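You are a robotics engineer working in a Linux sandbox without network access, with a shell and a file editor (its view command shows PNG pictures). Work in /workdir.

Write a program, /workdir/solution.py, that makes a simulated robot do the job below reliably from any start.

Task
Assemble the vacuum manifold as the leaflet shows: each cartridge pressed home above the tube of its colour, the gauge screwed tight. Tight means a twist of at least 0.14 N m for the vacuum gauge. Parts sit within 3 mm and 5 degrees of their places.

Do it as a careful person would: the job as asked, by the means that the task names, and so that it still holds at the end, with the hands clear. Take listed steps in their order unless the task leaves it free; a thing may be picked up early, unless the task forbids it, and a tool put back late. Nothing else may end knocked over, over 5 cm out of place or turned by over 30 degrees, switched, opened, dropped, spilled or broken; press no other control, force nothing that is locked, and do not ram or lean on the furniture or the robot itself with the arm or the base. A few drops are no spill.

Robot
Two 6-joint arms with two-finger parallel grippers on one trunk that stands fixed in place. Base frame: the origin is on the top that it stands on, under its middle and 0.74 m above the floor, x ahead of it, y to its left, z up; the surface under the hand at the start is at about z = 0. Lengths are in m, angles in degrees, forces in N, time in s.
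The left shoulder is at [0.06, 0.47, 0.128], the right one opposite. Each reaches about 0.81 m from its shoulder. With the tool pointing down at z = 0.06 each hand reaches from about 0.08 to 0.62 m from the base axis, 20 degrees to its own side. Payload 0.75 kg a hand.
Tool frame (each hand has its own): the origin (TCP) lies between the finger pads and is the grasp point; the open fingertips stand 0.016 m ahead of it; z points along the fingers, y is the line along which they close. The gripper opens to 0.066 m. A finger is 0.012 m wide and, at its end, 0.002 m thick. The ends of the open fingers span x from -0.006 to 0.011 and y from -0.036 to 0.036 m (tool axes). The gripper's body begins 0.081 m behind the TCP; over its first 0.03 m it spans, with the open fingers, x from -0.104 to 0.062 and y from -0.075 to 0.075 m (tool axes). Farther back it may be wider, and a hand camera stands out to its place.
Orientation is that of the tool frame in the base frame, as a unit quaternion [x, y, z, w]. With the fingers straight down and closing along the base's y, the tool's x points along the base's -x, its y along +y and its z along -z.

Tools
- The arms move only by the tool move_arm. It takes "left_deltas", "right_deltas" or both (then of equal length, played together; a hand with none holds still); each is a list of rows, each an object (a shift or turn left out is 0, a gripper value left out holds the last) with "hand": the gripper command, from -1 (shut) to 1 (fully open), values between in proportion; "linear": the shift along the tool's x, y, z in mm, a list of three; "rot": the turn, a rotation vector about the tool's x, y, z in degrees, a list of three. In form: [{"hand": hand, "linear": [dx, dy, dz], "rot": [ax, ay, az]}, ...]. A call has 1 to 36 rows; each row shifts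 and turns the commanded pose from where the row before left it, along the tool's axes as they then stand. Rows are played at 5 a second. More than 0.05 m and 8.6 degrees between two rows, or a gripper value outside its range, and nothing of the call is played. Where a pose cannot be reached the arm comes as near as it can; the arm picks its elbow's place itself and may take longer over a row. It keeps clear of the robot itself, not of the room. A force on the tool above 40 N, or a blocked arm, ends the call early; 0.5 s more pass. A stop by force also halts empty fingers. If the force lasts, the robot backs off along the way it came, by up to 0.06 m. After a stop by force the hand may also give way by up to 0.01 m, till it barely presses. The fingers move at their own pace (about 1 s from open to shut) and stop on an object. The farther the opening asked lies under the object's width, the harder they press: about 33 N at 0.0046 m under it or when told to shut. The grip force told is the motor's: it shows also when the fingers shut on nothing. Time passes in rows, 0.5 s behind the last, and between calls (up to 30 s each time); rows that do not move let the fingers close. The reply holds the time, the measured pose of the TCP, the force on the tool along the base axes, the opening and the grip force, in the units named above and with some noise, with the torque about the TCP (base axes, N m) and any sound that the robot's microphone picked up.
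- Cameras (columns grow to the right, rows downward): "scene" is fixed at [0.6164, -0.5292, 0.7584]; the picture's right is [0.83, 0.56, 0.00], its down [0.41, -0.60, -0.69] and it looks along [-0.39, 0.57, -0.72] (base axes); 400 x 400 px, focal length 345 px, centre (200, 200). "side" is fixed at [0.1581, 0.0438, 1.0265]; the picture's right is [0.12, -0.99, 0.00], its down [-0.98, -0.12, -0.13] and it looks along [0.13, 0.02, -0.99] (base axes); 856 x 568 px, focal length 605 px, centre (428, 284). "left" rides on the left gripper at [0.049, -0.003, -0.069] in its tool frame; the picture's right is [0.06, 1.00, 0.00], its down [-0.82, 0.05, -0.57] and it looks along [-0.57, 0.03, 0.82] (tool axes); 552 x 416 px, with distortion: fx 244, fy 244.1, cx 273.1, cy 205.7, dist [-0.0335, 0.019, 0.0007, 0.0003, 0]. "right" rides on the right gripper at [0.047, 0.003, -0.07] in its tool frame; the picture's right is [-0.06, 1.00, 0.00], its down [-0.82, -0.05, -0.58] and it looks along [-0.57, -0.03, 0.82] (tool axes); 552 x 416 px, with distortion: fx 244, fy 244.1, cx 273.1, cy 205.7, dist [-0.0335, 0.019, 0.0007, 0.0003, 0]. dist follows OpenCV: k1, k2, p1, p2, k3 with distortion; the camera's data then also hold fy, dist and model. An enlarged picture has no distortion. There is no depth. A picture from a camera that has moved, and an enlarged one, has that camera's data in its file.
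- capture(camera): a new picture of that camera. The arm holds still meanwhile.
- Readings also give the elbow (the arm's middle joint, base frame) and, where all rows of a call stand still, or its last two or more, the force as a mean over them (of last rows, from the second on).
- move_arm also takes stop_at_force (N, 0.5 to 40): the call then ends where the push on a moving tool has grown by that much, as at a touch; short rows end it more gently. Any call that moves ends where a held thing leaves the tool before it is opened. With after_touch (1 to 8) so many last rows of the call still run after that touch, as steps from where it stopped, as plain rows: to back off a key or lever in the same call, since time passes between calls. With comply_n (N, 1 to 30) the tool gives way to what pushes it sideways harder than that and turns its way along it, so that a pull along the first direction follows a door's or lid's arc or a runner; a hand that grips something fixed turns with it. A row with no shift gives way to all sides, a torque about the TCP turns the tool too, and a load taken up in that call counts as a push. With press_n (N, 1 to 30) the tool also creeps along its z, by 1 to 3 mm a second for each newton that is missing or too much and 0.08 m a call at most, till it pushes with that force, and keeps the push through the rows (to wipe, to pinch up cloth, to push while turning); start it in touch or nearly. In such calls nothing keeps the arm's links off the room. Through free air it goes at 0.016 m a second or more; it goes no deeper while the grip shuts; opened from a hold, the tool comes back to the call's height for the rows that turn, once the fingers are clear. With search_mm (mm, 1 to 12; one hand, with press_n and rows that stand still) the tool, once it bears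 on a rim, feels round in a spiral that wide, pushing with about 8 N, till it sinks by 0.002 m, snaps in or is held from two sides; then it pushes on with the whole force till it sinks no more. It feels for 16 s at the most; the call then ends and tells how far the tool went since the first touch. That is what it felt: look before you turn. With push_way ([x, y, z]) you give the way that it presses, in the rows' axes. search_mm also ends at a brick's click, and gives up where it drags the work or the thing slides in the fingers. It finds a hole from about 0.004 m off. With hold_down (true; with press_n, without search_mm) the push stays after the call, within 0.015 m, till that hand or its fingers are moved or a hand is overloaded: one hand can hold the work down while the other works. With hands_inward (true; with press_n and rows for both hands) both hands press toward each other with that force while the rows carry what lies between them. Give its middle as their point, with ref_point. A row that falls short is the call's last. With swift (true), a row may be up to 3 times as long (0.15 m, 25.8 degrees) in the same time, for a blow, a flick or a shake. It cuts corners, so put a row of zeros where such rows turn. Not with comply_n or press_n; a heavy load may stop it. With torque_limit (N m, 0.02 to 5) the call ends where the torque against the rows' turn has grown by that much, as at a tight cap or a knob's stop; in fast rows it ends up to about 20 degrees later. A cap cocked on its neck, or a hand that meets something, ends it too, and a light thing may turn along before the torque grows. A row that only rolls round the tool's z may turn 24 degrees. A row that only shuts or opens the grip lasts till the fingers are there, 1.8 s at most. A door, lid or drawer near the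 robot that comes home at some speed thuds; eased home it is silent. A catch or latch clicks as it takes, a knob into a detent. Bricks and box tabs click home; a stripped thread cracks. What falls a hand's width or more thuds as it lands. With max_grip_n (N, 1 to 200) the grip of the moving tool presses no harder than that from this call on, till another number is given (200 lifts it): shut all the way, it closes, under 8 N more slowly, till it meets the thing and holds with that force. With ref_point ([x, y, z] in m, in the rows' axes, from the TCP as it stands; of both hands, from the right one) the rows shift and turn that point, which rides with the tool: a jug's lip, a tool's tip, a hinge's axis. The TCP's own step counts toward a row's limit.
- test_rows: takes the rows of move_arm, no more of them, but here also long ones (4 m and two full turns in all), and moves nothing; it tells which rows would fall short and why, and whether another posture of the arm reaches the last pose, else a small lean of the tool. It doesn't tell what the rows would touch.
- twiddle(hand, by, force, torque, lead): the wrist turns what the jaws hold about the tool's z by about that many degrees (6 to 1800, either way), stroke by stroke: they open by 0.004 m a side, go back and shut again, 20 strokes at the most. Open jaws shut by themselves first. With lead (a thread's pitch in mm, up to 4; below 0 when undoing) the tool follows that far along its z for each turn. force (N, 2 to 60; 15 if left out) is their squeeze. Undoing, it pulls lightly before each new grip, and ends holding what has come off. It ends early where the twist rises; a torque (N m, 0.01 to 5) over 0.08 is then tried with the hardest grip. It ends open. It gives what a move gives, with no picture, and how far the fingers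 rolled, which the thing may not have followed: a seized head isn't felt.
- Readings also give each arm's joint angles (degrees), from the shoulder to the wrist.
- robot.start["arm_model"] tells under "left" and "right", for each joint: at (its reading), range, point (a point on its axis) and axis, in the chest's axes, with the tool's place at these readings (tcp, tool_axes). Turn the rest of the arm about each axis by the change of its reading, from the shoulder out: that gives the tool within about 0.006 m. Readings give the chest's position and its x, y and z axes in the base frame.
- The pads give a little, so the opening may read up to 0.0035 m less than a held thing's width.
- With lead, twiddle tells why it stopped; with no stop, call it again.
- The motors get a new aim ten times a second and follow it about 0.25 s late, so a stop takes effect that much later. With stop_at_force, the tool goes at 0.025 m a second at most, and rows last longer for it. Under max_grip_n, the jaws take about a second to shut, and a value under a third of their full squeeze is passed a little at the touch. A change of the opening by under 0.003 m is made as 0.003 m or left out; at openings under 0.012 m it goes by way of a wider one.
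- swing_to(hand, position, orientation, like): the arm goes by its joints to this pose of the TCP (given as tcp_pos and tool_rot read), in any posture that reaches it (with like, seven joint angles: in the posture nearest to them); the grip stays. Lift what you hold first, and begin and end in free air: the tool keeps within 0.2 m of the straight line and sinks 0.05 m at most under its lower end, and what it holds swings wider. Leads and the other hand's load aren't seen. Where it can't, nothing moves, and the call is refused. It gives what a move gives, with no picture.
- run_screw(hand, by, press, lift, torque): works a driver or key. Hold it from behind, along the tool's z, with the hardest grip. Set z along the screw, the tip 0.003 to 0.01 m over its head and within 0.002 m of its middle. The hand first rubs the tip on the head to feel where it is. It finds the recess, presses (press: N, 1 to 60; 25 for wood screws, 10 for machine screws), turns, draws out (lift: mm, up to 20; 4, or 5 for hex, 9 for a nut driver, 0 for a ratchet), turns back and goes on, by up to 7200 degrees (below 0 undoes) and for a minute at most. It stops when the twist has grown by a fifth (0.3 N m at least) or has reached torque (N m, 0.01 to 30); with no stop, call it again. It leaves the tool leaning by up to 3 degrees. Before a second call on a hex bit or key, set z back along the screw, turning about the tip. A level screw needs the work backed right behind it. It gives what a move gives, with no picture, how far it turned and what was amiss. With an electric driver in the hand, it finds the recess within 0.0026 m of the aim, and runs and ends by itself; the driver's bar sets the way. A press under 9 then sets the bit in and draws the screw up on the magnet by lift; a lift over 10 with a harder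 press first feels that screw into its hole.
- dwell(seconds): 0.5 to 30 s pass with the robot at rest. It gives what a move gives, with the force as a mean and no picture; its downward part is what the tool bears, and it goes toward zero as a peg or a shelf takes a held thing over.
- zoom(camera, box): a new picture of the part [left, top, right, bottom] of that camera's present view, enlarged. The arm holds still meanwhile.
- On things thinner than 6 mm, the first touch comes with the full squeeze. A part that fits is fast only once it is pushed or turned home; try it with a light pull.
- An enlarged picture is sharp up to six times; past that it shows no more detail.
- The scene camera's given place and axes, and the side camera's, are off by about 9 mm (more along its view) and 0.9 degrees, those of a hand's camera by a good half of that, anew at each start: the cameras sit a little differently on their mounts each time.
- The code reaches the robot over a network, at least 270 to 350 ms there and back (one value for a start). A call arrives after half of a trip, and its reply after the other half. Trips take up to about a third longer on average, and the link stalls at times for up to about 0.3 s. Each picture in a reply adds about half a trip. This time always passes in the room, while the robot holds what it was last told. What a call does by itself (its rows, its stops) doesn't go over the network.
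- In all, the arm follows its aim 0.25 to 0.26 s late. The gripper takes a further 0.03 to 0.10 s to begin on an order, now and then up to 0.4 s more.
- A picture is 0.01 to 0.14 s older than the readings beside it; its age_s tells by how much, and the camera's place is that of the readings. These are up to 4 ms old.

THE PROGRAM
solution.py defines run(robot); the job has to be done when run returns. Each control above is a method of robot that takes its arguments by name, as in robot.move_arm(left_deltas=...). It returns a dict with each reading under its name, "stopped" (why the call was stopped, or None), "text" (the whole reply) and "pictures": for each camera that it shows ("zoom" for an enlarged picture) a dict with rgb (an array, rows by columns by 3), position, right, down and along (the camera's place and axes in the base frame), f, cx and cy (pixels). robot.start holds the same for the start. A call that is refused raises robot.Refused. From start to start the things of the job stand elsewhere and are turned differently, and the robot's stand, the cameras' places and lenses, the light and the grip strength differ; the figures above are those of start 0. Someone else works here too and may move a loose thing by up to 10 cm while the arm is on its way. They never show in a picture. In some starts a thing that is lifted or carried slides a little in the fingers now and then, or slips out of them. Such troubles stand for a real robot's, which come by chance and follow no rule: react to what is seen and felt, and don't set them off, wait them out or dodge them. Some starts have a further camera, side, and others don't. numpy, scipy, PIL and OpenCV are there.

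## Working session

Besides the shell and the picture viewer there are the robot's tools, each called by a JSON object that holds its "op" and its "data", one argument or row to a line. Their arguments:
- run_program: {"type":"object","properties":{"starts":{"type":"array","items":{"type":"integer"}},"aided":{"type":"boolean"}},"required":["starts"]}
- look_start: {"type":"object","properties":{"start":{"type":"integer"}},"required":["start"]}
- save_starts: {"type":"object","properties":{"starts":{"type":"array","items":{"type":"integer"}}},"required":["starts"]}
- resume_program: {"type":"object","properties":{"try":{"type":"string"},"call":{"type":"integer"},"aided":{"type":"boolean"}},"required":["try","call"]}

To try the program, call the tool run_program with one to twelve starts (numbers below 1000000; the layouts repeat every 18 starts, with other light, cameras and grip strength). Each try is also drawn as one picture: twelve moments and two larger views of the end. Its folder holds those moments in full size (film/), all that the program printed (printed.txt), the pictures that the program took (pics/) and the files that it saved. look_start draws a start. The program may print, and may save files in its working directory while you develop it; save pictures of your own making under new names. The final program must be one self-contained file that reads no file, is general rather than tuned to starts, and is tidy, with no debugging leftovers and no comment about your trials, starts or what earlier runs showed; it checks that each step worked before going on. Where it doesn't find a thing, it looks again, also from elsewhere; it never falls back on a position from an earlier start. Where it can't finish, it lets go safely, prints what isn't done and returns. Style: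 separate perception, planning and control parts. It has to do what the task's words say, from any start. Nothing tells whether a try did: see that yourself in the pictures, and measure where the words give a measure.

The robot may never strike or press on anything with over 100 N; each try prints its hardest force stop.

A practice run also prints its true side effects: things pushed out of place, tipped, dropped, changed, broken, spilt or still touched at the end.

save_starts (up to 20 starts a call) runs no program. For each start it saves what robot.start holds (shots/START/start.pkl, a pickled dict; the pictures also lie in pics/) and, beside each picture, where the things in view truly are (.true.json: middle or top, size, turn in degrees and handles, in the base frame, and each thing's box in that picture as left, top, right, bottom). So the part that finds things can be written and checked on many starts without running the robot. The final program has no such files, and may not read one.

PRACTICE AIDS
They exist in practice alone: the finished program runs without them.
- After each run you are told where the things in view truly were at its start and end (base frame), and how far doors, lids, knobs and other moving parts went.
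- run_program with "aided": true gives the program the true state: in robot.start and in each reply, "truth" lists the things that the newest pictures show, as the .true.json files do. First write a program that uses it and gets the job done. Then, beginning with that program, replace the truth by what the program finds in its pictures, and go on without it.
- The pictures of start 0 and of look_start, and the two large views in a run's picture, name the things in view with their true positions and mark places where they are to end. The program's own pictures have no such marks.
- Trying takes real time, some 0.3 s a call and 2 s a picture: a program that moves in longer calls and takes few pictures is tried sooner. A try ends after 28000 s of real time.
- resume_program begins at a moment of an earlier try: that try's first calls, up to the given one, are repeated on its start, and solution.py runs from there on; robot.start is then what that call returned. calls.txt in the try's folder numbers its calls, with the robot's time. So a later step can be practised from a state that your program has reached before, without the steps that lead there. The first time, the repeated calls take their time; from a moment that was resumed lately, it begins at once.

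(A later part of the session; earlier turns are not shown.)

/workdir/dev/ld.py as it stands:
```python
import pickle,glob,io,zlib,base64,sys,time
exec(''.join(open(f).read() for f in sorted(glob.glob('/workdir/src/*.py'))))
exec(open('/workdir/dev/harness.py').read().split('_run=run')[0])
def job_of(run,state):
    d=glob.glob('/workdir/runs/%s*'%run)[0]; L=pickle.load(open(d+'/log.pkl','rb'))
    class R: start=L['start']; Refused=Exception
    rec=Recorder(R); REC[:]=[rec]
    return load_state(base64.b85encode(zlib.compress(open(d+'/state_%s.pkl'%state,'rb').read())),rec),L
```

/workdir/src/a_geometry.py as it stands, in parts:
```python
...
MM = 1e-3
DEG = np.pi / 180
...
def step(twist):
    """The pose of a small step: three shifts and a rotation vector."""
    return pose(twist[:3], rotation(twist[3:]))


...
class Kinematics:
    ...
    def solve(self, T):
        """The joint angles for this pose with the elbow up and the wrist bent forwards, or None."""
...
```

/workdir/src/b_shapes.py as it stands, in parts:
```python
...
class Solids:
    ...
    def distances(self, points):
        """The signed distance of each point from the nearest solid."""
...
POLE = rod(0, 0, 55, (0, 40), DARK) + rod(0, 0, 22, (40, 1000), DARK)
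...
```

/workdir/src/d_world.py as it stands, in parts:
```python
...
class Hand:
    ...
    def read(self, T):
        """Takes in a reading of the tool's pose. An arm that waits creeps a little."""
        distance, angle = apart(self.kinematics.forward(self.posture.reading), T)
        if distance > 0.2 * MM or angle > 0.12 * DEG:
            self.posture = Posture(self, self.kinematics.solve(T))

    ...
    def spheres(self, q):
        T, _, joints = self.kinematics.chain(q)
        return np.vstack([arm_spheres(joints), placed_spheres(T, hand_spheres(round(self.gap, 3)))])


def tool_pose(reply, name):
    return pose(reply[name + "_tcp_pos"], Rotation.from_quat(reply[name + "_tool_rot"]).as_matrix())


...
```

{"op": "run_program", "data": {
  "starts": [71]
}}

```text
start 71: the program ran to its end; ended at 994 s after 434 calls; force stops 0; side effects: none; picture: runs/027_start71/film.png
truly, at the start (base frame, m): manifold tank middle [0.284, 0.045, 0.053], turned -88.0 degrees; collection rack middle [0.154, 0.231, 0.042], turned 6.0 degrees; manifold lid middle [0.144, 0.061, 0.016], turned 89.0 degrees; red collection tube middle [0.267, -0.211, 0.042], turned -89.0 degrees; yellow collection tube middle [0.268, -0.261, 0.042], turned -89.0 degrees; blue collection tube middle [0.266, -0.161, 0.042], turned -89.0 degrees; vacuum gauge middle [0.298, -0.316, 0.04], turned -89.0 degrees; red cartridge middle [0.148, -0.15, 0.009], turned -130.0 degrees; yellow cartridge middle [0.429, 0.054, 0.009], turned -2.0 degrees; blue cartridge middle [0.416, 0.169, 0.009], turned 69.0 degrees; cartridge stand middle [0.297, -0.241, 0.016], turned -89.0 degrees; leaflet middle [0.587, 0.184, 0.133], turned -88.0 degrees
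truly, at the end (base frame, m): manifold tank middle [0.284, 0.045, 0.053], turned -88.0 degrees; collection rack middle [0.284, 0.055, 0.056], turned -88.0 degrees; manifold lid middle [0.284, 0.057, 0.116], turned -89.0 degrees; red collection tube middle [0.282, 0.124, 0.057], turned 116.0 degrees; yellow collection tube middle [0.282, 0.09, 0.057], turned -18.0 degrees; blue collection tube middle [0.284, 0.055, 0.057], turned -36.0 degrees; vacuum gauge middle [0.286, -0.013, 0.14], turned -58.0 degrees; red cartridge middle [0.282, 0.125, 0.157], turned -155.0 degrees; yellow cartridge middle [0.283, 0.091, 0.157], turned -77.0 degrees; blue cartridge middle [0.284, 0.058, 0.157], turned -159.0 degrees; cartridge stand middle [0.297, -0.242, 0.016], turned -89.0 degrees; glassware stand middle [0.165, -0.83, 0.017], turned -90.0 degrees
The manifold is assembled.
```

View /workdir/runs/027_start71/film.png

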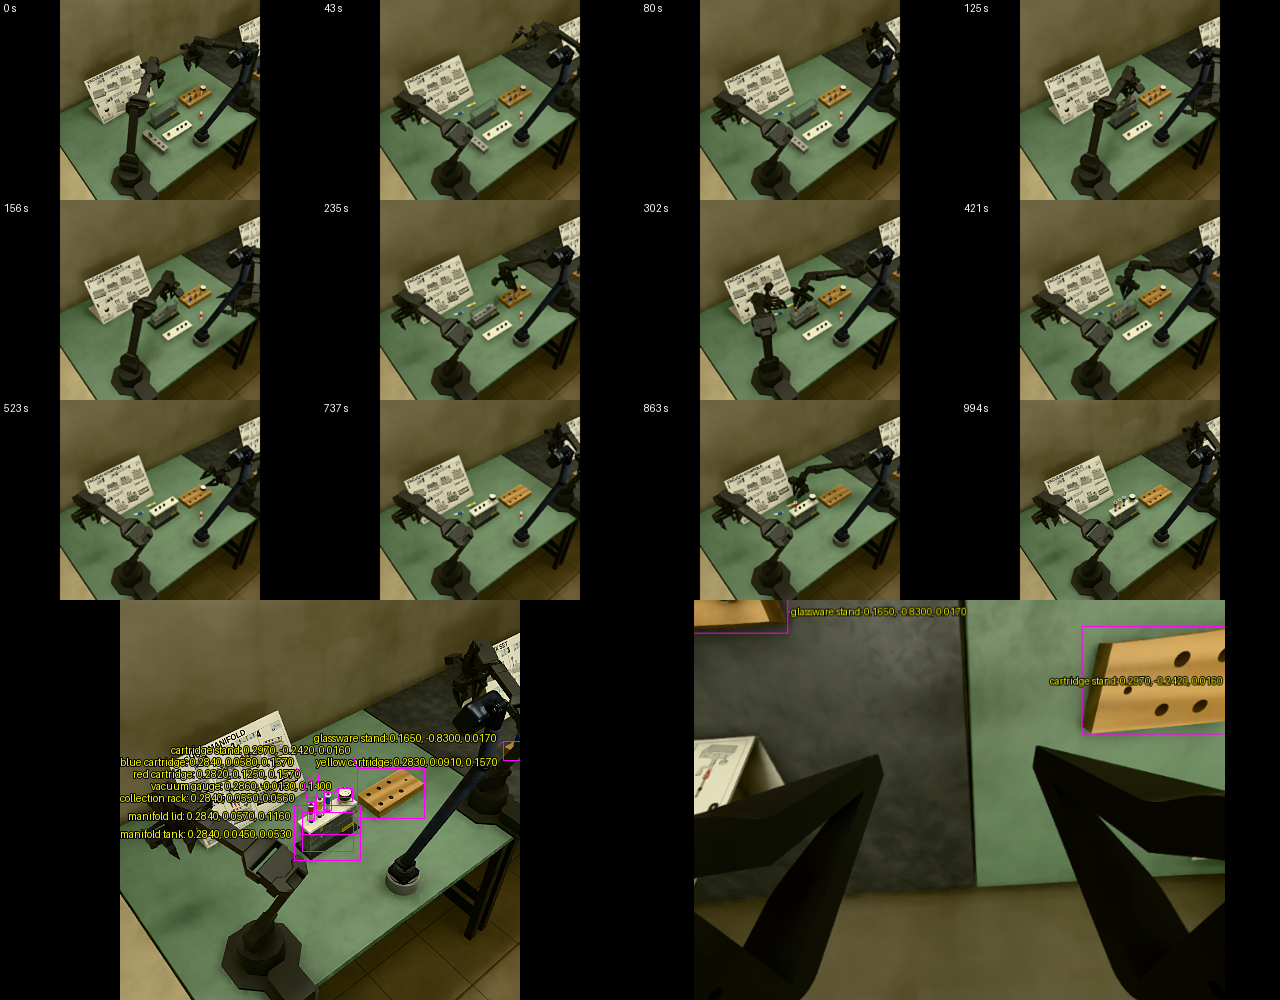

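```bash
cd /workdir && cat src/a_geometry.py src/b_shapes.py
```

```text
import contextlib
import functools
import itertools
import operator

import cv2
import numpy as np
from scipy.linalg import cho_factor, cho_solve, eigvalsh
from scipy.spatial.distance import cdist
from scipy.spatial.transform import Rotation

MM = 1e-3
DEG = np.pi / 180
EX, EY, EZ = np.eye(3)


# =============================================================================
# Geometry: rigid poses are 4 x 4 matrices, lengths are in m, angles in radians
# =============================================================================

def unit(v):
    v = np.asarray(v, float)
    return v / np.maximum(np.linalg.norm(v, axis=-1, keepdims=True), 1e-12)


def wrap(angle):
    return (angle + np.pi) % (2 * np.pi) - np.pi


def crossing(v):
    """The matrix that takes the cross product with v."""
    return np.array([[0, -v[2], v[1]], [v[2], 0, -v[0]], [-v[1], v[0], 0]])


def rotation(vector):
    return cv2.Rodrigues(np.asarray(vector, float))[0]


def rotation_vector(matrix):
    return Rotation.from_matrix(matrix).as_rotvec()


def pose(position=(0, 0, 0), axes=None):
    T = np.eye(4)
    T[:3, 3] = position
    if axes is not None:
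        T[:3, :3] = axes
    return T


def turn(vector):
    return pose(axes=rotation(vector))


def flat_pose(x, y, yaw, z=0.0):
    return pose((x, y, z), rotation(EZ * yaw))


def yaw_of(T):
    return np.arctan2(T[1, 0], T[0, 0])


def inverse(T):
    return pose(-T[:3, :3].T @ T[:3, 3], T[:3, :3].T)


def apply(T, points):
    return np.asarray(points, float) @ T[:3, :3].T + T[:3, 3]


def shifted(T, shift):
    """T moved by a vector that is given in the outer frame."""
    return pose(T[:3, 3] + shift, T[:3, :3])


def step(twist):
    """The pose of a small step: three shifts and a rotation vector."""
    return pose(twist[:3], rotation(twist[3:]))


def twist_of(T):
    return np.r_[T[:3, 3], rotation_vector(T[:3, :3])]


def between(A, B, share):
    """The pose that lies the given share of the way from A to B."""
    return A @ step(twist_of(inverse(A) @ B) * share)


def apart(A, B):
    """Distance and angle between two poses."""
    d = twist_of(inverse(A) @ B)
    return np.linalg.norm(d[:3]), np.linalg.norm(d[3:])


def angle_between(a, b):
    return np.arccos(np.clip(unit(a) @ unit(b), -1, 1))


def aligning(a, b):
    """The smallest rotation that takes direction a to direction b."""
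    return rotation(unit(np.cross(a, b)) * angle_between(a, b))


def tool_down(position, yaw, lean=0.0):
    """A tool pose with the fingers down and the tool's x at this yaw. A lean lowers the camera's side."""
    return pose(position, rotation(EZ * yaw) @ np.diag([1, -1, -1]) @ rotation(-EY * lean))


class Kinematics:
    """One arm: a waist, a shoulder and an elbow, then a wrist whose three axes meet."""

    JOINTS = [0, 1, 3, 4, 5, 6]

    def __init__(self, model, chest):
        pick = lambda key: np.array(model[key], float)[self.JOINTS]
        at, axes, points = pick("at") * DEG, unit(pick("axis")), pick("point") + chest
        self.limits = pick("range") * DEG
        self.signs = np.where([1, 0, 0, 1, 0, 1], np.sign(axes[0, 2]), 1.0)
        self.shoulder = points[1]
        upper = points[2] - points[1]
        self.upper = np.linalg.norm(upper)
        outward = np.cross(axes[1], EZ)
        self.crook = np.arctan2(upper @ outward, upper[2]) - at[1]
        self.fore = np.linalg.norm(points[4] - points[2])
        self.hand = np.linalg.norm(np.array(model["tcp"]) + chest - points[4])

    def chain(self, q):
        """The tool's pose, and each joint's axis and a point on it."""
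        R, axes, frames = np.eye(3), [], []
        for axis, sign, angle in zip((EZ, EY, EY, EZ, EY, EZ), self.signs, q):
            axes.append(R @ axis * sign)
            R = R @ rotation(axis * sign * angle)
            frames.append(R)
        elbow = self.shoulder + frames[1] @ [np.sin(self.crook), 0, np.cos(self.crook)] * self.upper
        wrist = elbow + frames[2][:, 2] * self.fore
        points = np.array([self.shoulder, self.shoulder, elbow, wrist, wrist, wrist])
        return pose(wrist + R[:, 2] * self.hand, R), np.array(axes), points

    def forward(self, q):
        return self.chain(q)[0]

    def jacobian(self, q):
        """The TCP's shift and turn (base axes) for each joint's turn."""
        T, axes, points = self.chain(q)
        return np.hstack([np.cross(axes, T[:3, 3] - points), axes]).T

    def gravity(self, q):
        """The torque that the arm's own weight puts on each joint, in N m."""
        T, axes, points = self.chain(q)
        masses = ((points[1:3].mean(0), 0.8, 2), (points[2:4].mean(0), 0.7, 3), (apply(T, (-0.01, 0, -0.12)), 0.8, 6))
        levers = axes[:, 0] * -points[:, 1] + axes[:, 1] * points[:, 0]
        return sum(-9.81 * mass * (axes[:, 0] * c[1] - axes[:, 1] * c[0] + levers) * (np.arange(6) < borne_by)
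                   for c, mass, borne_by in masses)

    def solve(self, T):
        """The joint angles for this pose with the elbow up and the wrist bent forwards, or None."""
        reach = T[:3, 3] - T[:3, 2] * self.hand - self.shoulder
        span = np.linalg.norm(reach)
        if not abs(self.upper - self.fore) + 0.02 < span < self.upper + self.fore:
            return None
        corner = lambda a, b, c: np.arccos((a * a + b * b - c * c) / (2 * a * b))
        waist = np.arctan2(reach[1], reach[0])
        upper = np.arctan2(np.hypot(*reach[:2]), reach[2]) - corner(self.upper, span, self.fore)
        fore = upper + np.pi - corner(self.upper, self.fore, span)
        W = (rotation(EZ * waist) @ rotation(EY * fore)).T @ T[:3, :3]
        wrist = np.arctan2(W[1, 2], W[0, 2]), np.arccos(min(W[2, 2], 1)), np.arctan2(W[2, 1], -W[2, 0])
        return np.array([waist, upper - self.crook, fore - upper + self.crook, *wrist]) * self.signs

    def room(self, q):
        """How far the joints are from the nearest end of their range."""
        return min((q - self.limits[:, 0]).min(), (self.limits[:, 1] - q).min())


# =============================================================================
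# Shapes: the things of the job as boxes and round rods (sizes in mm, z up from the foot)
# =============================================================================

# ANY may have any colour, VAGUE has no edge to go by, and GLASS hides nothing.
TABLE, WHITE, GREY, BLACK, DARK, WOOD, BRASS, RED, YELLOW, BLUE, ANY, VAGUE, GLASS = range(13)


class Solids:
    """Boxes and round rods, each with a frame at its middle, half sizes and a colour."""

    def __init__(self, frames, halves, rounds, colours):
        self.frames, self.halves, self.rounds, self.colours = frames, halves, rounds, colours

    def fields(self):
        return self.frames, self.halves, self.rounds, self.colours

    def __len__(self):
        return len(self.frames)

    def __add__(self, other):
        return Solids(*(np.concatenate(pair) for pair in zip(self.fields(), other.fields())))

    def __getitem__(self, chosen):
        return Solids(*(field[chosen] for field in self.fields()))

    def placed(self, T):
        return Solids(T @ self.frames, self.halves, self.rounds, self.colours)

    def painted(self, colour):
        return Solids(self.frames, self.halves, self.rounds, np.full(len(self), colour))

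    def corners(self):
        signs = np.array(list(itertools.product((-1, 1), repeat=3)))
        return np.vstack([apply(T, signs * half) for T, half in zip(self.frames, self.halves)])

    def surface(self):
        """Points along the edges, to stand for the solids where room is checked."""
        points = self.edges(EX, 0.012)[0]
        return points[np.unique((points / 0.008).round(), axis=0, return_index=True)[1]]

    def local(self, points):
        return (points[None] - self.frames[:, None, :3, 3]) @ self.frames[:, :3, :3]

    def distances(self, points):
        """The signed distance of each point from the nearest solid."""
        p = np.abs(self.local(points))
        p[self.rounds, :, 0] = np.hypot(p[self.rounds, :, 0], p[self.rounds, :, 1])
        p[self.rounds, :, 1] = -1
        x, y, z = (p - self.halves[:, None]).transpose(2, 0, 1)
        outside = np.sqrt(np.maximum(x, 0) ** 2 + np.maximum(y, 0) ** 2 + np.maximum(z, 0) ** 2)
        return (outside + np.minimum(np.maximum(np.maximum(x, y), z), 0)).min(0)

    def cast(self, eye, targets):
        """For rays from the eye to the targets: the share of the way to the first hit, the solid
        that is hit, and the normal there (zero on a rod's round side)."""
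        o = self.local(eye[None])
        d = (targets - eye)[None] @ self.frames[:, :3, :3] + 1e-12
        middle, half = -o / d, np.abs(self.halves[:, None] / d)
        near, far = middle - half, middle + half
        r = self.rounds
        a, b = (d[r, :, :2] ** 2).sum(2), (d[r, :, :2] * o[r, :, :2]).sum(2)
        square = b * b - a * ((o[r, :, :2] ** 2).sum(2) - self.halves[r, :1] ** 2)
        root = np.where(square > 0, np.sqrt(np.abs(square)), -a)
        near[r, :, 0] = near[r, :, 1] = (-b - root) / a
        far[r, :, 0] = far[r, :, 1] = (-b + root) / a
        enter = np.maximum(np.maximum(near[..., 0], near[..., 1]), near[..., 2])
        leave = np.minimum(np.minimum(far[..., 0], far[..., 1]), far[..., 2])
        enter[(enter >= leave) | (enter <= 0)] = np.inf
        index, rays = enter.argmin(0), np.arange(len(targets))
        axis = near[index, rays].argmax(1)
        normal = -np.sign(d[index, rays, axis])[:, None] * self.frames[index, :3, axis]
        return enter[index, rays], index, normal * ~(r[index] & (axis < 2))[:, None]

    def edges(self, eye, spacing):
        """Points along all edges and along the rods' outlines as seen from the eye, with tangents."""
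        found = []
        for T, half, is_round in zip(self.frames, self.halves, self.rounds):
            if is_round:
                count = max(14, int(2 * np.pi * half[0] / spacing))
                angles = np.arange(count) * 2 * np.pi / count
                ring = np.column_stack([np.cos(angles), np.sin(angles), np.zeros(count)])
                ends = (1, -1) if half[2] > 0.1 * MM else (1,)
                pieces = [(ring * half[0] + EZ * half[2] * s, np.cross(EZ, ring)) for s in ends]
                x, y, _ = apply(inverse(T), eye)
                spread = np.arccos(min(1, half[0] / max(np.hypot(x, y), 1e-9)))
                for angle in np.arctan2(y, x) + np.array([spread, -spread]):
                    side = half[0] * np.array([np.cos(angle), np.sin(angle), 0])
                    pieces.append(segment(side - EZ * half[2], side + EZ * half[2], spacing))
            else:
                pieces = []
                for axis, s, t in itertools.product(range(3), (1, -1), (1, -1)):
                    end = half * np.roll([1, s, t], axis)
                    pieces.append(segment(end * np.roll([-1, 1, 1], axis), end, spacing))
            found += [(apply(T, points), tangents @ T[:3, :3].T) for points, tangents in pieces]
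        return np.vstack([p for p, _ in found]), np.vstack([t for _, t in found])


def segment(a, b, spacing):
    count = int(np.linalg.norm(b - a) / spacing + 0.3)
    shares = (np.arange(count)[:, None] + 0.5) / max(count, 1)
    return a + (b - a) * shares, np.tile(unit(b - a), (count, 1))


def box(x, y, z, colour, is_round=False):
    """x, y and z are (from, to), or a half size about zero."""
    ends = np.array([(-s, s) if np.isscalar(s) else s for s in (x, y, z)], float) * MM
    return Solids(pose(ends.mean(1))[None], np.diff(ends).T / 2, np.array([is_round]), np.array([colour]))


def rod(x, y, radius, z, colour):
    return box((x - radius, x + radius), (y - radius, y + radius), z, colour, True)


def disc(x, y, radius, z, colour=ANY):
    """A round mark on a top face, such as the mouth of a hole."""
    return rod(x, y, radius, (z - 0.02, z + 0.02), colour)


def joined(parts):
    return functools.reduce(operator.add, parts)


PLACES = {RED: -68, YELLOW: -34, BLUE: 0}
STAND_SLOTS = [(-80, -30), (-30, -30), (20, -30)]
SOCKET_X = 70

TABLE_AREA = np.array([[-0.04, -0.60], [0.76, 0.60]])
TABLE_TOP = box(*TABLE_AREA.T / MM, (-30, 0), TABLE)
POLE = rod(0, 0, 55, (0, 40), DARK) + rod(0, 0, 22, (40, 1000), DARK)
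TANK = joined([
    box(108, 42, (0.5, 5.5), BLACK),
    box(100, (23.5, 29), (6, 106), GLASS), box(100, (-29, -23.5), (6, 106), GLASS),
    box((94.5, 100), 29, (6, 106), GLASS), box((-100, -94.5), 29, (6, 106), GLASS),
    (rod(0, 0, 9, (100, 108), BRASS) + rod(0, 0, 4.2, (108, 129.5), BRASS)).placed(
        pose((0, 0, 40 * MM), rotation(EY * 90 * DEG)))])
RACK = joined([
    box(92.5, 21.5, (42, 46), GREY), box(92.5, 21.5, (0, 5), GREY), box(87, 21.45, (5, 5.05), ANY),
    box((-85, 18), 16.5, (5, 13), ANY), box((87, 92.5), 21.5, (5, 42), GREY), box((-92.5, -87), 21.5, (5, 42), GREY),
    box((22.3, 51.7), 4, (46, 83), GREY), *(disc(x, 0, 8.7, 46) for x in PLACES.values())])
LID = joined([
    box(100, 29, (8, 18), WHITE), box(93.5, 22.5, (0, 8), ANY),
    rod(SOCKET_X, 0, 9.3, (18, 32), BRASS), disc(SOCKET_X, 0, 6.1, 32),
    *(rod(x, 0, 7.1, (18, 30.8), BLACK) for x in PLACES.values())])
STAND = joined([box(110, 55, (0, 32), WOOD), *(disc(x, -y, 8.3, 32) for x, y in STAND_SLOTS)])
GAUGE = joined([rod(0, 0, 21, (19, 38), BLACK), disc(0, 0, 19.3, 38, WHITE), rod(0, 0, 5, (0, 19), BRASS)])
LEAFLET = joined([
    (box(210.5, (0, 0.1), (4, 303), WHITE) + box(210, (0.1, 40), (25, 240), GLASS)).placed(
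        pose((0, -97.5 * MM, 0), rotation(EX * -28.8 * DEG))),
    box(210, (-92, 90), (0, 8), GLASS),
    box(200, (0, 1), (0, 265), ANY).placed(pose((0, 96 * MM, 0), rotation(EX * 10 * DEG)))])


def tube_shape(colour):
    return joined([rod(0, 0, 8.15, (0, 43.5), WHITE), rod(0, 0, 8.15, (43.5, 74.5), colour),
                   rod(0, 0, 8.15, (74.5, 75), WHITE), disc(0, 0, 6.76, 75)])


def cartridge_shape(colour):
    return joined([rod(0, 0, 1.9, (0, 7.8), WHITE), rod(0, 0, 7.75, (7.8, 10.3), VAGUE),
                   rod(0, 0, 7.75, (10.3, 34.5), WHITE), rod(0, 0, 7.75, (34.5, 66.7), colour),
                   rod(0, 0, 7.75, (66.7, 68.8), WHITE), rod(0, 0, 10.6, (68.8, 71), WHITE), disc(0, 0, 6.25, 71)])


# The hand in its tool frame. A finger tapers to its tip; the pad's middle lies a little off the TCP.

PAD_X, TIP_Z, FULL_GAP = 3.4 * MM, 16 * MM, 66 * MM
PAD = np.array([PAD_X, 0, TIP_Z - 5 * MM])


def finger_section(back, gap):
    """A finger's extent in x and y, and its z, this far behind the tip."""
    return ((-1.45 * MM - 0.273 * back, 8.5 * MM + 0.218 * back),
            (gap / 2 + 0.052 * back, gap / 2 + 0.85 * MM + 0.385 * back), TIP_Z - back)


def finger_hulls(gap, margin):
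    """The corners of convex bodies that hold the fingers."""
    grow = np.array([-margin, margin])
    blade = [(x, y, z + margin) for xs, ys, z in (finger_section(back, gap) for back in (0, 0.06))
             for x in xs + grow for y in ys + grow]
    root = box((-24, 32), (gap / MM / 2 + 2, gap / MM / 2 + 30), (-64, -42), DARK).corners()
    return [np.array(body) * [1, side, 1] for body in (blade, root) for side in (1, -1)]


def spheres(points, radius):
    return np.column_stack([points, np.full(len(points), radius)])


def row_of_spheres(a, b, radius, count):
    return spheres(np.linspace(a, b, count), radius)


HAND_BODY = MM * np.vstack([
    row_of_spheres((-10, -66, -90), (-10, 66, -90), 22, 7), row_of_spheres((20, -66, -90), (20, 66, -90), 22, 7),
    row_of_spheres((53, 0, -83), (30, 0, -100), 22, 2), row_of_spheres((0, 0, -125), (0, 0, -165), 48, 2),
    row_of_spheres((-88, -10, -116), (-88, 10, -116), 40, 2), row_of_spheres((-50, 0, -125), (-50, 0, -125), 30, 1)])


@functools.lru_cache(64)
def hand_spheres(gap):
    """Spheres (x, y, z, radius) that stand for the hand: bare points on the blades, then its body."""
    blade = [(x, y, z, 0) for back in np.array([0, 5, 10, 16, 22, 28, 35, 42, 50]) * MM
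             for xs, ys, z in [finger_section(back, gap)] for x in np.linspace(*xs, 3) for y in ys]
    root = row_of_spheres((-14 * MM, gap / 2 + 0.016, -0.054), (20 * MM, gap / 2 + 0.016, -0.054), 0.018, 3)
    finger = np.vstack([blade, root])
    return np.vstack([finger, finger * [1, -1, 1, 1], HAND_BODY])


def arm_spheres(joints):
    """Spheres that stand for an arm's foot and links, given a point on each joint."""
    shoulder, elbow, wrist = joints[1:4]
    return np.vstack([spheres([shoulder - 0.05 * EZ], 0.1), row_of_spheres(shoulder, elbow, 0.045, 6),
                      row_of_spheres(elbow, wrist, 0.045, 7)])


def placed_spheres(T, balls):
    return np.column_stack([apply(T, balls[:, :3]), balls[:, 3]])
```

```bash
cd /workdir && grep -n "STATE red_cartridge" -A 40 runs/026_start9/notes.txt | cut -c1-190 | head -60; cat dev/m.py dev/n.sh dev/sum.py
```

```text
441:290 STATE red_cartridge
442-290 TAKE right yellow cartridge t=639 lean -60 open 38 cost 0.1
443-294   r MISS yellow cartridge q0.02 n93
444-294   r MISS yellow cartridge q0.03 n93
445-295   r MISS yellow cartridge q0.01 n176
446-295   r MISS yellow cartridge q0.02 n178
447-295 VERIFY yellow cartridge t=654
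448-297   r MISS yellow cartridge q0.01 n211
449-297   r MISS yellow cartridge q0.01 n212
450-299   r MISS yellow cartridge q0.01 n170
451-299   r MISS yellow cartridge q0.01 n174
452-301   r MISS yellow cartridge q0.01 n210
453-301   r MISS yellow cartridge q0.01 n210
454-301 TROUBLE the yellow cartridge is not where it was
455-301 FIND yellow cartridge t=670
456-302   slide 46: off [ 0.3 -0.6 -2.6] 0.5° F [ 1.2  1.2 -5.8]
457-304   r see stand q0.85 n92 moved [-0.7  1.1 -0.2] [ 0.1  0.1 -0.1]
458-304   r see tank q0.64 n53 moved [-0.8  0.9  1. ] [0.2 0.1 0.1]
459-304   r see blue cartridge q0.83 n73 moved [ 0.2  0.2 -0.1] [-0.  -0.   0.1]
460-304   r see leaflet q0.96 n160 moved [-0.1  0.   0.3] [ 0. -0.  0.]
461-304   discover yellow cartridge True [262.7  -7.8   7.4] [ 14.7  86.5 -15.4]
462-304 VERIFY yellow cartridge t=676
463-306   r see yellow cartridge q0.67 n220 moved [-0.1 -0.4 -0.4] [-0.   0.1  0. ]
464-306 VERIFY yellow cartridge t=680
465-308   r see yellow cartridge q0.77 n205 moved [ 0.6 -0.5 -0.5] [-0.   0.1 -0.1]
466-308 TROUBLE no hand can bring the yellow cartridge to its place
467-308 VERIFY yellow cartridge t=714
468-310   r see yellow cartridge q0.78 n195 moved [ 0.5 -0.3 -0.3] [-0.   0.1 -0.2]
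469-310 TROUBLE no hand can bring the yellow cartridge to its place
470-310 VERIFY yellow cartridge t=747
471-312   r see yellow cartridge q0.73 n210 moved [ 0.3 -0.3 -0.4] [-0.   0.1  0. ]
472-312 TROUBLE no hand can bring the yellow cartridge to its place
473-312 VERIFY yellow cartridge t=780
474-314   r see yellow cartridge q0.69 n209 moved [ 0.7 -0.2 -0.4] [-0.   0.1 -0.1]
475-314 TROUBLE no hand can bring the yellow cartridge to its place
476-314 VERIFY yellow cartridge t=812
477-316   r see yellow cartridge q0.72 n209 moved [-0.   0.  -0.3] [0.  0.1 0.1]
478-316 TROUBLE no hand can bring the yellow cartridge to its place
479-316 VERIFY yellow cartridge t=846
480-318   r see yellow cartridge q0.75 n209 moved [ 0.3 -0.1 -0.4] [-0.   0.1  0.1]
481-318 TROUBLE no hand can bring the yellow cartridge to its place
import sys,cv2,numpy as np,glob
d=glob.glob('/workdir/runs/%s*'%sys.argv[1])[0]; cols=int(sys.argv[2]); k=float(sys.argv[3])
ims=[cv2.resize(cv2.imread('%s/v%03d.jpg'%(d,int(n))),None,fx=k,fy=k,interpolation=cv2.INTER_AREA) for n in sys.argv[4:] if glob.glob('%s/v%03d.jpg'%(d,int(n)))]
h=max(i.shape[0] for i in ims);w=max(i.shape[1] for i in ims);rows=-(-len(ims)//cols)
m=np.zeros((h*rows,w*cols,3),np.uint8)
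for k,i in enumerate(ims): m[k//cols*h:k//cols*h+i.shape[0],k%cols*w:k%cols*w+i.shape[1]]=i
cv2.imwrite('/workdir/pics/t.png',m)
#!/bin/bash
# n.sh RUN [from] [to]: the notes without good sightings
grep -vE ' see .* q0\.[6-9]' /workdir/runs/$1*/notes.txt | cut -c1-200 | awk -v a=${2:-0} -v b=${3:-99999} '$1>=a && $1<=b || $1!~/^[0-9]+$/'
import sys,re,glob,collections
for d in sorted(sum([glob.glob('/workdir/runs/%s*'%a) for a in sys.argv[1:]],[]),key=lambda d:(d.split('_')[0],int(d.split('start')[-1]))):
    try: lines=open(d+'/notes.txt').read().split('\n')
    except OSError: print(d,'no notes'); continue
    cur=''; miss=collections.Counter(); ev=[]
    for l in lines:
        m=re.match(r'\s*\d+ PUT (.*) on (\w+)',l)
        if m: cur=m.group(1); ev+=['relay '+cur] if m.group(2) in('None','stand') else []
        if 'NOT IN' in l: miss[cur]+=1
        if re.search('TROUBLE|Traceback|HEARD (?!snap)',l) or 'STOPPED' in l and 'torque grew' not in l or 'SCREWED False' in l: ev.append(re.sub(r'\s+',' ',l.replace('TROUBLE ','').replace('the ',''))[:70])
        if 'VERIFY' in l: ev.append('v'+l.split()[0])
    print(d.split('/')[-1],lines[-2].strip(),open(d+'/printed.txt').read().strip()[-100:],'| misses',dict(miss),'|','; '.join(ev[:14]))
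```

```bash
cd /workdir && python3 dev/m.py 026_start9 2 0.55 304 306 308 312
```

```text
(no output)
```

View /workdir/pics/t.png

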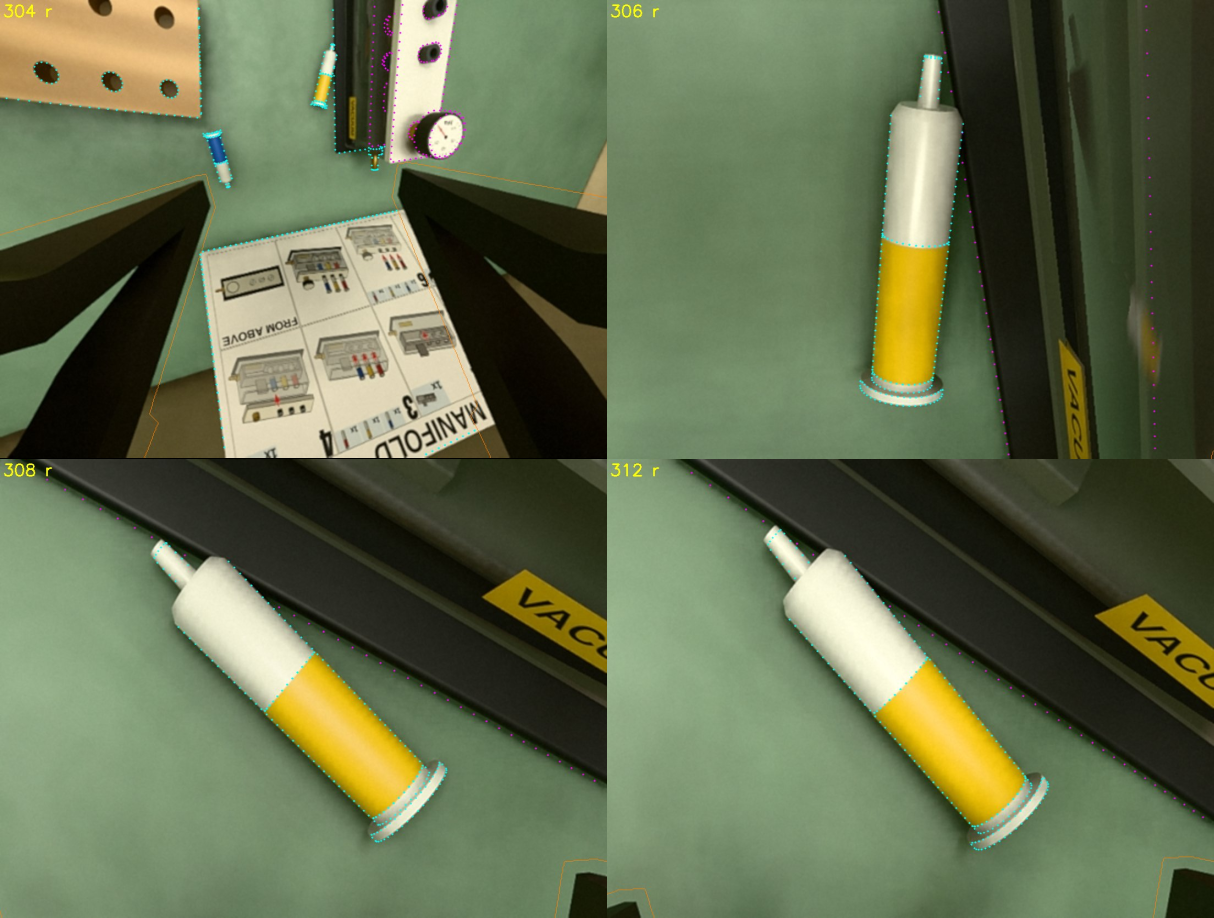

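```bash
cd /workdir && export OMP_NUM_THREADS=1 && cat > dev/dist.py <<'E'
import pickle,glob,sys,numpy as np
for d in sorted(sum([glob.glob('/workdir/runs/%s*'%a) for a in sys.argv[1:]],[])):
    try: L=pickle.load(open(d+'/log.pkl','rb'))
    except Exception: continue
    last={t['name']:(0,t) for t in L['start'].get('truth') or []}; ev=[]
    for n,(name,kw,c) in enumerate(L['log']):
        for t in c.get('truth') or []:
            if t['name'] in last:
                m,o=last[t['name']]; a,b=np.array(o['centre']),np.array(t['centre'])
                if np.linalg.norm(a-b)>0.006 and abs(a[2]-b[2])<0.002 and a[2]<0.054 and not any(np.linalg.norm(np.array(c.get(h+'_tcp_pos',[9,9,9]))-b)<0.05 for h in('left','right')):
                    ev.append('%s %d-%d %s->%s yaw %s->%s'%(t['name'],m,n,a[:2],b[:2],o['yaw'],t['yaw']))
            last[t['name']]=(n,t)
    print(d.split('/')[-1],'; '.join(ev[:6]))
E
python3 dev/dist.py 020 021 022 023 024 026 | cut -c1-400
```

```text
020_start4 collection rack 26-27 [0.268 0.396]->[0.27  0.313] yaw 36.0->34.0
021_start4 
022_start4 
023_start4 
024_start0 red cartridge 245-246 [ 0.285 -0.063]->[ 0.205 -0.001] yaw 41.0->32.0
024_start1 purple sodium ball 310-310 [0.325 0.912]->[0.325 0.97 ] yaw -90.0->-90.0; purple sodium ball 310-311 [0.325 0.97 ]->[0.325 0.912] yaw -90.0->-90.0; purple sodium ball 311-311 [0.325 0.912]->[0.325 0.97 ] yaw -90.0->-90.0; purple sodium ball 311-312 [0.325 0.97 ]->[0.325 0.912] yaw -90.0->-90.0; purple sodium ball 312-312 [0.325 0.912]->[0.325 0.97 ] yaw -90.0->-90.0; purple sodium ball 
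024_start2 
024_start3 
024_start5 collection rack 24-25 [0.503 0.381]->[0.559 0.403] yaw 41.0->41.0
024_start6 manifold lid 120-121 [0.182 0.116]->[0.272 0.098] yaw -180.0->179.0
026_start1 
026_start10 
026_start11 
026_start12 
026_start13 
026_start14 
026_start15 
026_start16 
026_start2 
026_start7 
026_start8 
026_start9 yellow cartridge 291-292 [ 0.356 -0.073]->[ 0.296 -0.019] yaw 129.0->76.0
```

```bash
cd /workdir && export OMP_NUM_THREADS=1 && cat > dev/oor.py <<'E'
exec(open('/workdir/dev/ld.py').read())
for d in sorted(glob.glob('/workdir/runs/02[0-6]*')):
    try: L=pickle.load(open(d+'/log.pkl','rb'))
    except Exception: continue
    for n,(name,kw,c) in enumerate(L['log']):
        ks=[k for k in c if 'reach' in k or 'short' in k]
        if ks: print(d.split('/')[-1],n+1,name,{k:len(v) if isinstance(v,list) else v for k,v in kw.items()},[(k,c[k]) for k in ks],c['left_joint angles'],c['left_tcp_pos'])
E
python3 dev/oor.py | cut -c1-520; grep -rn "test_rows" dev/*.py | head -5
```

```text
024_start2 382 move_arm {'right_deltas': 8} [('right hand out of reach, approached as far as the arm can', "row 4 (row 4: the arm would meet the robot's body; short by 0.005 m and 0.0 degrees)")] [-16.5, -23.3, 0.0, 102.1, -1.5, 101.3, -18.6] [0.2792, 0.5404, 0.2855]
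024_start2 384 move_arm {'right_deltas': 5} [('right hand out of reach, approached as far as the arm can', "row 2 (row 2: the arm would meet the robot's body; short by 0.003 m and 0.0 degrees)")] [-16.5, -23.3, 0.0, 102.2, -1.5, 101.3, -18.6] [0.279, 0.5404, 0.2854]
024_start2 385 move_arm {'right_deltas': 5} [('right hand out of reach, approached as far as the arm can', "row 2 (row 2: the arm would meet the robot's body; short by 0.004 m and 0.0 degrees)")] [-16.5, -23.3, 0.0, 102.2, -1.6, 101.3, -18.6] [0.2789, 0.5404, 0.2854]
024_start2 394 move_arm {'right_deltas': 9} [('right hand out of reach, approached as far as the arm can', "row 5 (row 5: the arm would meet the robot's body; short by 0.005 m and 0.0 degrees)")] [-16.6, -23.4, 0.0, 102.3, -1.6, 101.4, -18.5] [0.2779, 0.5406, 0.2855]
024_start2 395 move_arm {'right_deltas': 5} [('right hand out of reach, approached as far as the arm can', "row 2 (row 2: the arm would meet the robot's body; short by 0.004 m and 0.0 degrees)")] [-16.6, -23.4, 0.0, 102.3, -1.6, 101.4, -18.5] [0.2779, 0.5406, 0.2855]
024_start2 396 move_arm {'right_deltas': 5} [('right hand out of reach, approached as far as the arm can', "row 2 (row 2: the arm would meet the robot's body; short by 0.004 m and 0.0 degrees)")] [-16.6, -23.4, 0.0, 102.3, -1.6, 101.4, -18.5] [0.2779, 0.5406, 0.2856]
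024_start2 397 move_arm {'right_deltas': 6} [('right hand out of reach, approached as far as the arm can', "row 3 (row 3: the arm would meet the robot's body; short by 0.003 m and 0.0 degrees)")] [-16.6, -23.5, 0.0, 102.3, -1.6, 101.4, -18.5] [0.2778, 0.5406, 0.2856]
024_start2 407 move_arm {'right_deltas': 8} [('right hand out of reach, approached as far as the arm can', "row 4 (row 4: the arm would meet the robot's body; short by 0.005 m and 0.0 degrees)")] [-16.6, -23.5, 0.0, 102.3, -1.6, 101.4, -18.5] [0.2775, 0.5407, 0.2858]
024_start2 409 move_arm {'right_deltas': 5} [('right hand out of reach, approached as far as the arm can', "row 2 (row 2: the arm would meet the robot's body; short by 0.003 m and 0.0 degrees)")] [-16.6, -23.5, 0.0, 102.3, -1.6, 101.4, -18.5] [0.2775, 0.5407, 0.2858]
024_start2 410 move_arm {'right_deltas': 5} [('right hand out of reach, approached as far as the arm can', "row 2 (row 2: the arm would meet the robot's body; short by 0.003 m and 0.0 degrees)")] [-16.6, -23.5, 0.0, 102.3, -1.6, 101.4, -18.5] [0.2775, 0.5407, 0.2858]
024_start2 420 move_arm {'right_deltas': 8} [('right hand out of reach, approached as far as the arm can', "row 4 (row 4: the arm would meet the robot's body; short by 0.004 m and 0.0 degrees)")] [-16.6, -23.6, 0.0, 102.3, -1.6, 101.4, -18.5] [0.2774, 0.5406, 0.2859]
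024_start2 421 move_arm {'right_deltas': 5} [('right hand out of reach, approached as far as the arm can', "row 2 (row 2: the arm would meet the robot's body; short by 0.004 m and 0.0 degrees)")] [-16.6, -23.6, 0.0, 102.3, -1.6, 101.4, -18.5] [0.2774, 0.5406, 0.2859]
024_start2 422 move_arm {'right_deltas': 5} [('right hand out of reach, approached as far as the arm can', "row 2 (row 2: the arm would meet the robot's body; short by 0.003 m and 0.0 degrees)")] [-16.6, -23.6, 0.0, 102.3, -1.6, 101.4, -18.5] [0.2774, 0.5406, 0.2859]
024_start2 423 move_arm {'right_deltas': 5} [('right hand out of reach, approached as far as the arm can', "row 2 (row 2: the arm would meet the robot's body; short by 0.004 m and 0.0 degrees)")] [-16.6, -23.6, 0.0, 102.3, -1.6, 101.4, -18.5] [0.2774, 0.5406, 0.2859]
024_start2 433 move_arm {'right_deltas': 8} [('right hand out of reach, approached as far as the arm can', "row 5 (row 5: the arm would meet the robot's body; short by 0.003 m and 0.0 degrees)")] [-16.6, -23.6, 0.0, 102.3, -1.6, 101.4, -18.5] [0.2773, 0.5406, 0.286]
024_start2 434 move_arm {'right_deltas': 5} [('right hand out of reach, approached as far as the arm can', "row 2 (row 2: the arm would meet the robot's body; short by 0.003 m and 0.0 degrees)")] [-16.6, -23.6, 0.0, 102.3, -1.6, 101.4, -18.5] [0.2773, 0.5406, 0.286]
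024_start2 435 move_arm {'right_deltas': 5} [('right hand out of reach, approached as far as the arm can', "row 2 (row 2: the arm would meet the robot's body; short by 0.003 m and 0.0 degrees)")] [-16.6, -23.6, 0.0, 102.3, -1.6, 101.4, -18.5] [0.2773, 0.5406, 0.286]
024_start2 436 move_arm {'right_deltas': 5} [('right hand out of reach, approached as far as the arm can', "row 2 (row 2: the arm would meet the robot's body; short by 0.003 m and 0.0 degrees)")] [-16.6, -23.6, 0.0, 102.3, -1.6, 101.4, -18.5] [0.2773, 0.5406, 0.286]
024_start2 445 move_arm {'right_deltas': 9} [('right hand out of reach, approached as far as the arm can', "row 5 (row 5: the arm would meet the robot's body; short by 0.004 m and 0.0 degrees)")] [-16.6, -23.6, 0.0, 102.3, -1.6, 101.4, -18.5] [0.2773, 0.5406, 0.286]
024_start2 446 move_arm {'right_deltas': 5} [('right hand out of reach, approached as far as the arm can', "row 2 (row 2: the arm would meet the robot's body; short by 0.004 m and 0.0 degrees)")] [-16.6, -23.6, 0.0, 102.3, -1.6, 101.4, -18.5] [0.2773, 0.5406, 0.286]
024_start2 448 move_arm {'right_deltas': 5} [('right hand out of reach, approached as far as the arm can', "row 2 (row 2: the arm would meet the robot's body; short by 0.003 m and 0.0 degrees)")] [-16.6, -23.6, 0.0, 102.3, -1.6, 101.4, -18.5] [0.2773, 0.5406, 0.286]
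024_start2 457 move_arm {'right_deltas': 9} [('right hand out of reach, approached as far as the arm can', "row 5 (row 5: the arm would meet the robot's body; short by 0.005 m and 0.0 degrees)")] [-16.6, -23.6, 0.0, 102.3, -1.6, 101.4, -18.5] [0.2772, 0.5406, 0.2861]
024_start2 458 move_arm {'right_deltas': 5} [('right hand out of reach, approached as far as the arm can', "row 2 (row 2: the arm would meet the robot's body; short by 0.004 m and 0.0 degrees)")] [-16.6, -23.6, 0.0, 102.3, -1.6, 101.4, -18.5] [0.2772, 0.5406, 0.2861]
024_start2 460 move_arm {'right_deltas': 5} [('right hand out of reach, approached as far as the arm can', "row 2 (row 2: the arm would meet the robot's body; short by 0.003 m and 0.0 degrees)")] [-16.6, -23.6, 0.0, 102.3, -1.6, 101.4, -18.5] [0.2772, 0.5406, 0.2861]
024_start2 469 move_arm {'right_deltas': 9} [('right hand out of reach, approached as far as the arm can', "row 5 (row 5: the arm would meet the robot's body; short by 0.004 m and 0.0 degrees)")] [-16.6, -23.6, 0.0, 102.3, -1.6, 101.4, -18.5] [0.2772, 0.5406, 0.2861]
024_start2 470 move_arm {'right_deltas': 5} [('right hand out of reach, approached as far as the arm can', "row 2 (row 2: the arm would meet the robot's body; short by 0.004 m and 0.0 degrees)")] [-16.6, -23.6, 0.0, 102.3, -1.6, 101.4, -18.5] [0.2772, 0.5406, 0.2861]
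024_start2 472 move_arm {'right_deltas': 5} [('right hand out of reach, approached as far as the arm can', "row 2 (row 2: the arm would meet the robot's body; short by 0.004 m and 0.0 degrees)")] [-16.6, -23.6, 0.0, 102.3, -1.6, 101.4, -18.5] [0.2772, 0.5406, 0.2861]
026_start14 148 move_arm {'left_deltas': 34} [('left hand out of reach, approached as far as the arm can', "row 21 (row 21: the arm would meet the robot's body; short by 0.015 m and 2.0 degrees)")] [129.4, 9.3, 0.0, 45.9, -51.7, 81.2, -24.1] [-0.1047, 0.0251, 0.5034]
026_start14 152 move_arm {'left_deltas': 31} [('left hand out of reach, approached as far as the arm can', 'row 9 (row 9: the arm is stretched; short by 0.011 m and 1.0 degrees)')] [58.4, -7.1, 0.0, 13.9, 33.0, 101.5, -46.6] [0.0824, 0.2303, 0.6719]
026_start14 154 move_arm {'left_deltas': 29} [('left hand out of reach, approached as far as the arm can', 'row 1 (row 1: the arm is stretched; short by 0.04 m and 4.0 degrees)')] [59.1, -7.1, 0.0, 13.9, 32.1, 101.6, -46.5] [0.082, 0.2307, 0.672]
026_start14 160 move_arm {'left_deltas': 26} [('left hand out of reach, approached as far as the arm can', 'row 4 (row 4: joint 4 at its end (1 is at the shoulder); short by 0.02 m and 4.0 degrees)')] [-63.8, -24.2, 0.0, 39.4, 173.0, 116.0, -58.3] [-0.0018, 0.2947, 0.678]
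026_start14 174 move_arm {'left_deltas': 30} [('left hand out of reach, approached as far as the arm can', 'row 1 (row 1: joint 4 at its end (1 is at the shoulder); short by 0.038 m and 7.0 degrees)')] [-81.9, -25.1, 0.0, 40.9, 160.1, 117.8, -54.3] [0.0946, 0.2862, 0.6695]
dev/x_self.py:14:            try: rep=robot.test_rows(**{name+'_deltas':[{'linear':(t[:3]/MM).tolist(),'rot':(t[3:]/DEG).tolist()}]})['text']
```

```bash
cd /workdir && export OMP_NUM_THREADS=1 && cat > dev/oor2.py <<'E'
exec(open('/workdir/dev/ld.py').read())
job,L=job_of('026_start14','survey')
h=job.world.hands[0]; K=h.kinematics
prev=[c for _,_,c in L['log'][:147] if 'left_tcp_pos' in c][-1]
T=tool_pose(prev,'left'); name,kw,c=L['log'][147]
print(c['text'][:900])
for i,r in enumerate(kw['left_deltas']):
    T=T@step(np.r_[np.array(r.get('linear',[0,0,0]))*MM,np.array(r.get('rot',[0,0,0]))*DEG])
    q=K.solve(T); balls=h.spheres(q); d=POLE.distances(balls[:,:3])-balls[:,3]
    if i>12: print(i+1,T[:3,3]/MM,q/DEG,'pole %.0f'%(d.min()/MM),d.argmin(),len(d),balls[d.argmin()]/MM)
print(tool_pose(c,'left')[:3,3])
E
python3 dev/oor2.py; cat dev/x_self.py
```

```text
time_s: 308.4
left_tcp_pos: [-0.1047, 0.0251, 0.5034]
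left_tool_rot: [0.791, 0.287, -0.009, 0.541]
left_contact_force: [5.8, 7.3, -8.3]
left_ft_torque: [0.01, 0.06, -0.18]
left_finger_gap: 0.066
left_grip_force: 0.2
left_joint angles: [129.4, 9.3, 0.0, 45.9, -51.7, 81.2, -24.1]
left_elbow: [-0.0079, 0.387, 0.4149]
left hand out of reach, approached as far as the arm can: row 21 (row 21: the arm would meet the robot's body; short by 0.015 m and 2.0 degrees)
right_tcp_pos: [0.1922, -0.2614, 0.1138]
right_tool_rot: [-0.476, 0.874, 0.027, 0.095]
right_contact_force: [0.0, -1.4, 0.8]
right_ft_torque: [-0.1, 0.01, 0.0]
right_finger_gap: 0.0146
right_grip_force: 31.6
right_joint angles: [60.0, -23.9, 0.0, 136.8, -3.6, 56.3, 4.5]
right_elbow: [0.0259, -0.5281, 0.4262]
left joints allow a turn about the tool's z of: [50.0, 0.0]
chest position: [-0.0002, -0.0001, 0.128]
chest axes: [[1.0, 0.0, 0.0
14 [ 64.1 176.6 601.3] [ 97.  -27.1  65.7 -12.5  68.5 -58.8] pole 150 15 149 [ 78.2 153.6 627.3   0. ]
15 [ 39.  150.  595.9] [105.2 -22.   61.9 -19.9  70.5 -50.9] pole 115 15 149 [ 54.3 126.1 620.4   0. ]
16 [ 13.1 121.6 584.4] [111.3 -16.5  58.8 -26.   72.2 -44.6] pole 80 15 149 [ 29.5  97.2 607.7   0. ]
17 [-12.8  95.2 569.4] [116.1 -11.1  56.1 -31.3  73.7 -39.2] pole 49 15 149 [  4.4  70.5 591.7   0. ]
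18 [-38.4  70.7 551.3] [120.   -5.6  53.6 -36.3  75.3 -34.3] pole 28 17 149 [-16.1  47.6 570.9   0. ]
19 [-62.8  47.8 530. ] [123.1   0.1  51.1 -41.1  77.  -29.8] pole 23 19 149 [-35.6  27.  547.4   0. ]
20 [-84.9  26.  505.5] [125.6   5.9  48.7 -45.9  78.8 -25.7] pole 35 19 149 [-57.    6.4 523.1   0. ]
21 [-103.3    5.   477.5] [127.3  11.8  46.6 -50.6  80.6 -21.8] pole 52 43 149 [-73.9   5.4 511.3   0. ]
22 [-116.1  -15.5  446.5] [128.2  17.7  44.7 -55.   82.3 -18.3] pole 63 70 149 [-99.5  27.  506.8  18. ]
23 [-119.6  -36.4  413.1] [128.   23.5  43.2 -59.2  83.9 -15.3] pole 70 70 149 [-109.9    6.3  474.8   18. ]
24 [-117.9  -55.7  378.9] [127.3  28.8  42.3 -62.7  85.2 -12.9] pole 76 70 149 [-115.1  -13.6  441.5   18. ]
25 [-110.   -73.7  344.5] [125.9  33.6  41.9 -65.7  86.1 -11. ] pole 78 70 149 [-113.8  -32.8  408.    18. ]
26 [-96.9 -89.9 307.4] [124.2  37.8  42.6 -68.   86.5  -9.6] pole 76 142 149 [-120.     1.7  335.4   22. ]
27 [ -80.1 -104.   274.2] [122.2  41.5  43.1 -69.8  86.6  -8.6] pole 66 142 149 [-109.1  -14.6  303.7   22. ]
28 [ -61.5 -117.1  241.5] [120.   44.7  44.  -71.1  85.9  -7.7] pole 55 142 149 [-94.8 -29.8 272.6  22. ]
29 [ -40.2 -126.8  208.8] [117.8  47.7  45.1 -72.   85.4  -7.1] pole 44 142 149 [-77.7 -42.  242.1  22. ]
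30 [ -17.6 -133.9  176.1] [115.5  50.4  46.5 -72.6  84.6  -6.6] pole 34 142 149 [-58.7 -52.  212.1  22. ]
31 [  -2.  -137.1  154.4] [113.9  52.1  47.5 -72.9  84.   -6.3] pole 29 142 149 [-45.2 -57.2 192.4  22. ]
32 [   6.  -138.3  143.5] [113.2  52.9  48.  -73.   83.7  -6.1] pole 27 142 149 [-38.2 -59.4 182.5  22. ]
33 [   6.  -138.3  143.5] [113.2  52.9  48.  -73.   83.7  -6.1] pole 27 142 149 [-38.2 -59.4 182.5  22. ]
34 [   6.  -138.3  143.5] [113.2  52.9  48.  -73.   83.7  -6.1] pole 27 142 149 [-38.2 -59.4 182.5  22. ]
[-0.1  0.   0.5]
def run(robot):
    import pickle
    rng=np.random.default_rng(1); out=[]
    for name in ('right','left'):
        hand=Hand(name,robot.start); K=hand.kinematics; here=tool_pose(robot.start,name); n=0
        while n<330:
            r=rng.uniform(0.08,0.34); a=np.sign(-K.shoulder[1])*rng.uniform(0,100)*DEG
            p=np.r_[K.shoulder[:2]+r*np.array([np.cos(a),np.sin(a)]),rng.uniform(0.012,0.1)]
            T=tool_down(p,rng.uniform(-np.pi,np.pi),rng.uniform(-50,50)*DEG)
            q,c=posture_for(hand,T)
            if q is None or q[2]<140*DEG or abs(q[5])>150*DEG or abs(q[3])>120*DEG: continue
            n+=1
            t=twist_of(inverse(here)@T)
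            try: rep=robot.test_rows(**{name+'_deltas':[{'linear':(t[:3]/MM).tolist(),'rot':(t[3:]/DEG).tolist()}]})['text']
            except robot.Refused as e: rep='REFUSED '+str(e)
            out.append((name,q,T,rep))
    pickle.dump((robot.start,out),open('self.pkl','wb'))
    print(out[0][3][:300])
```

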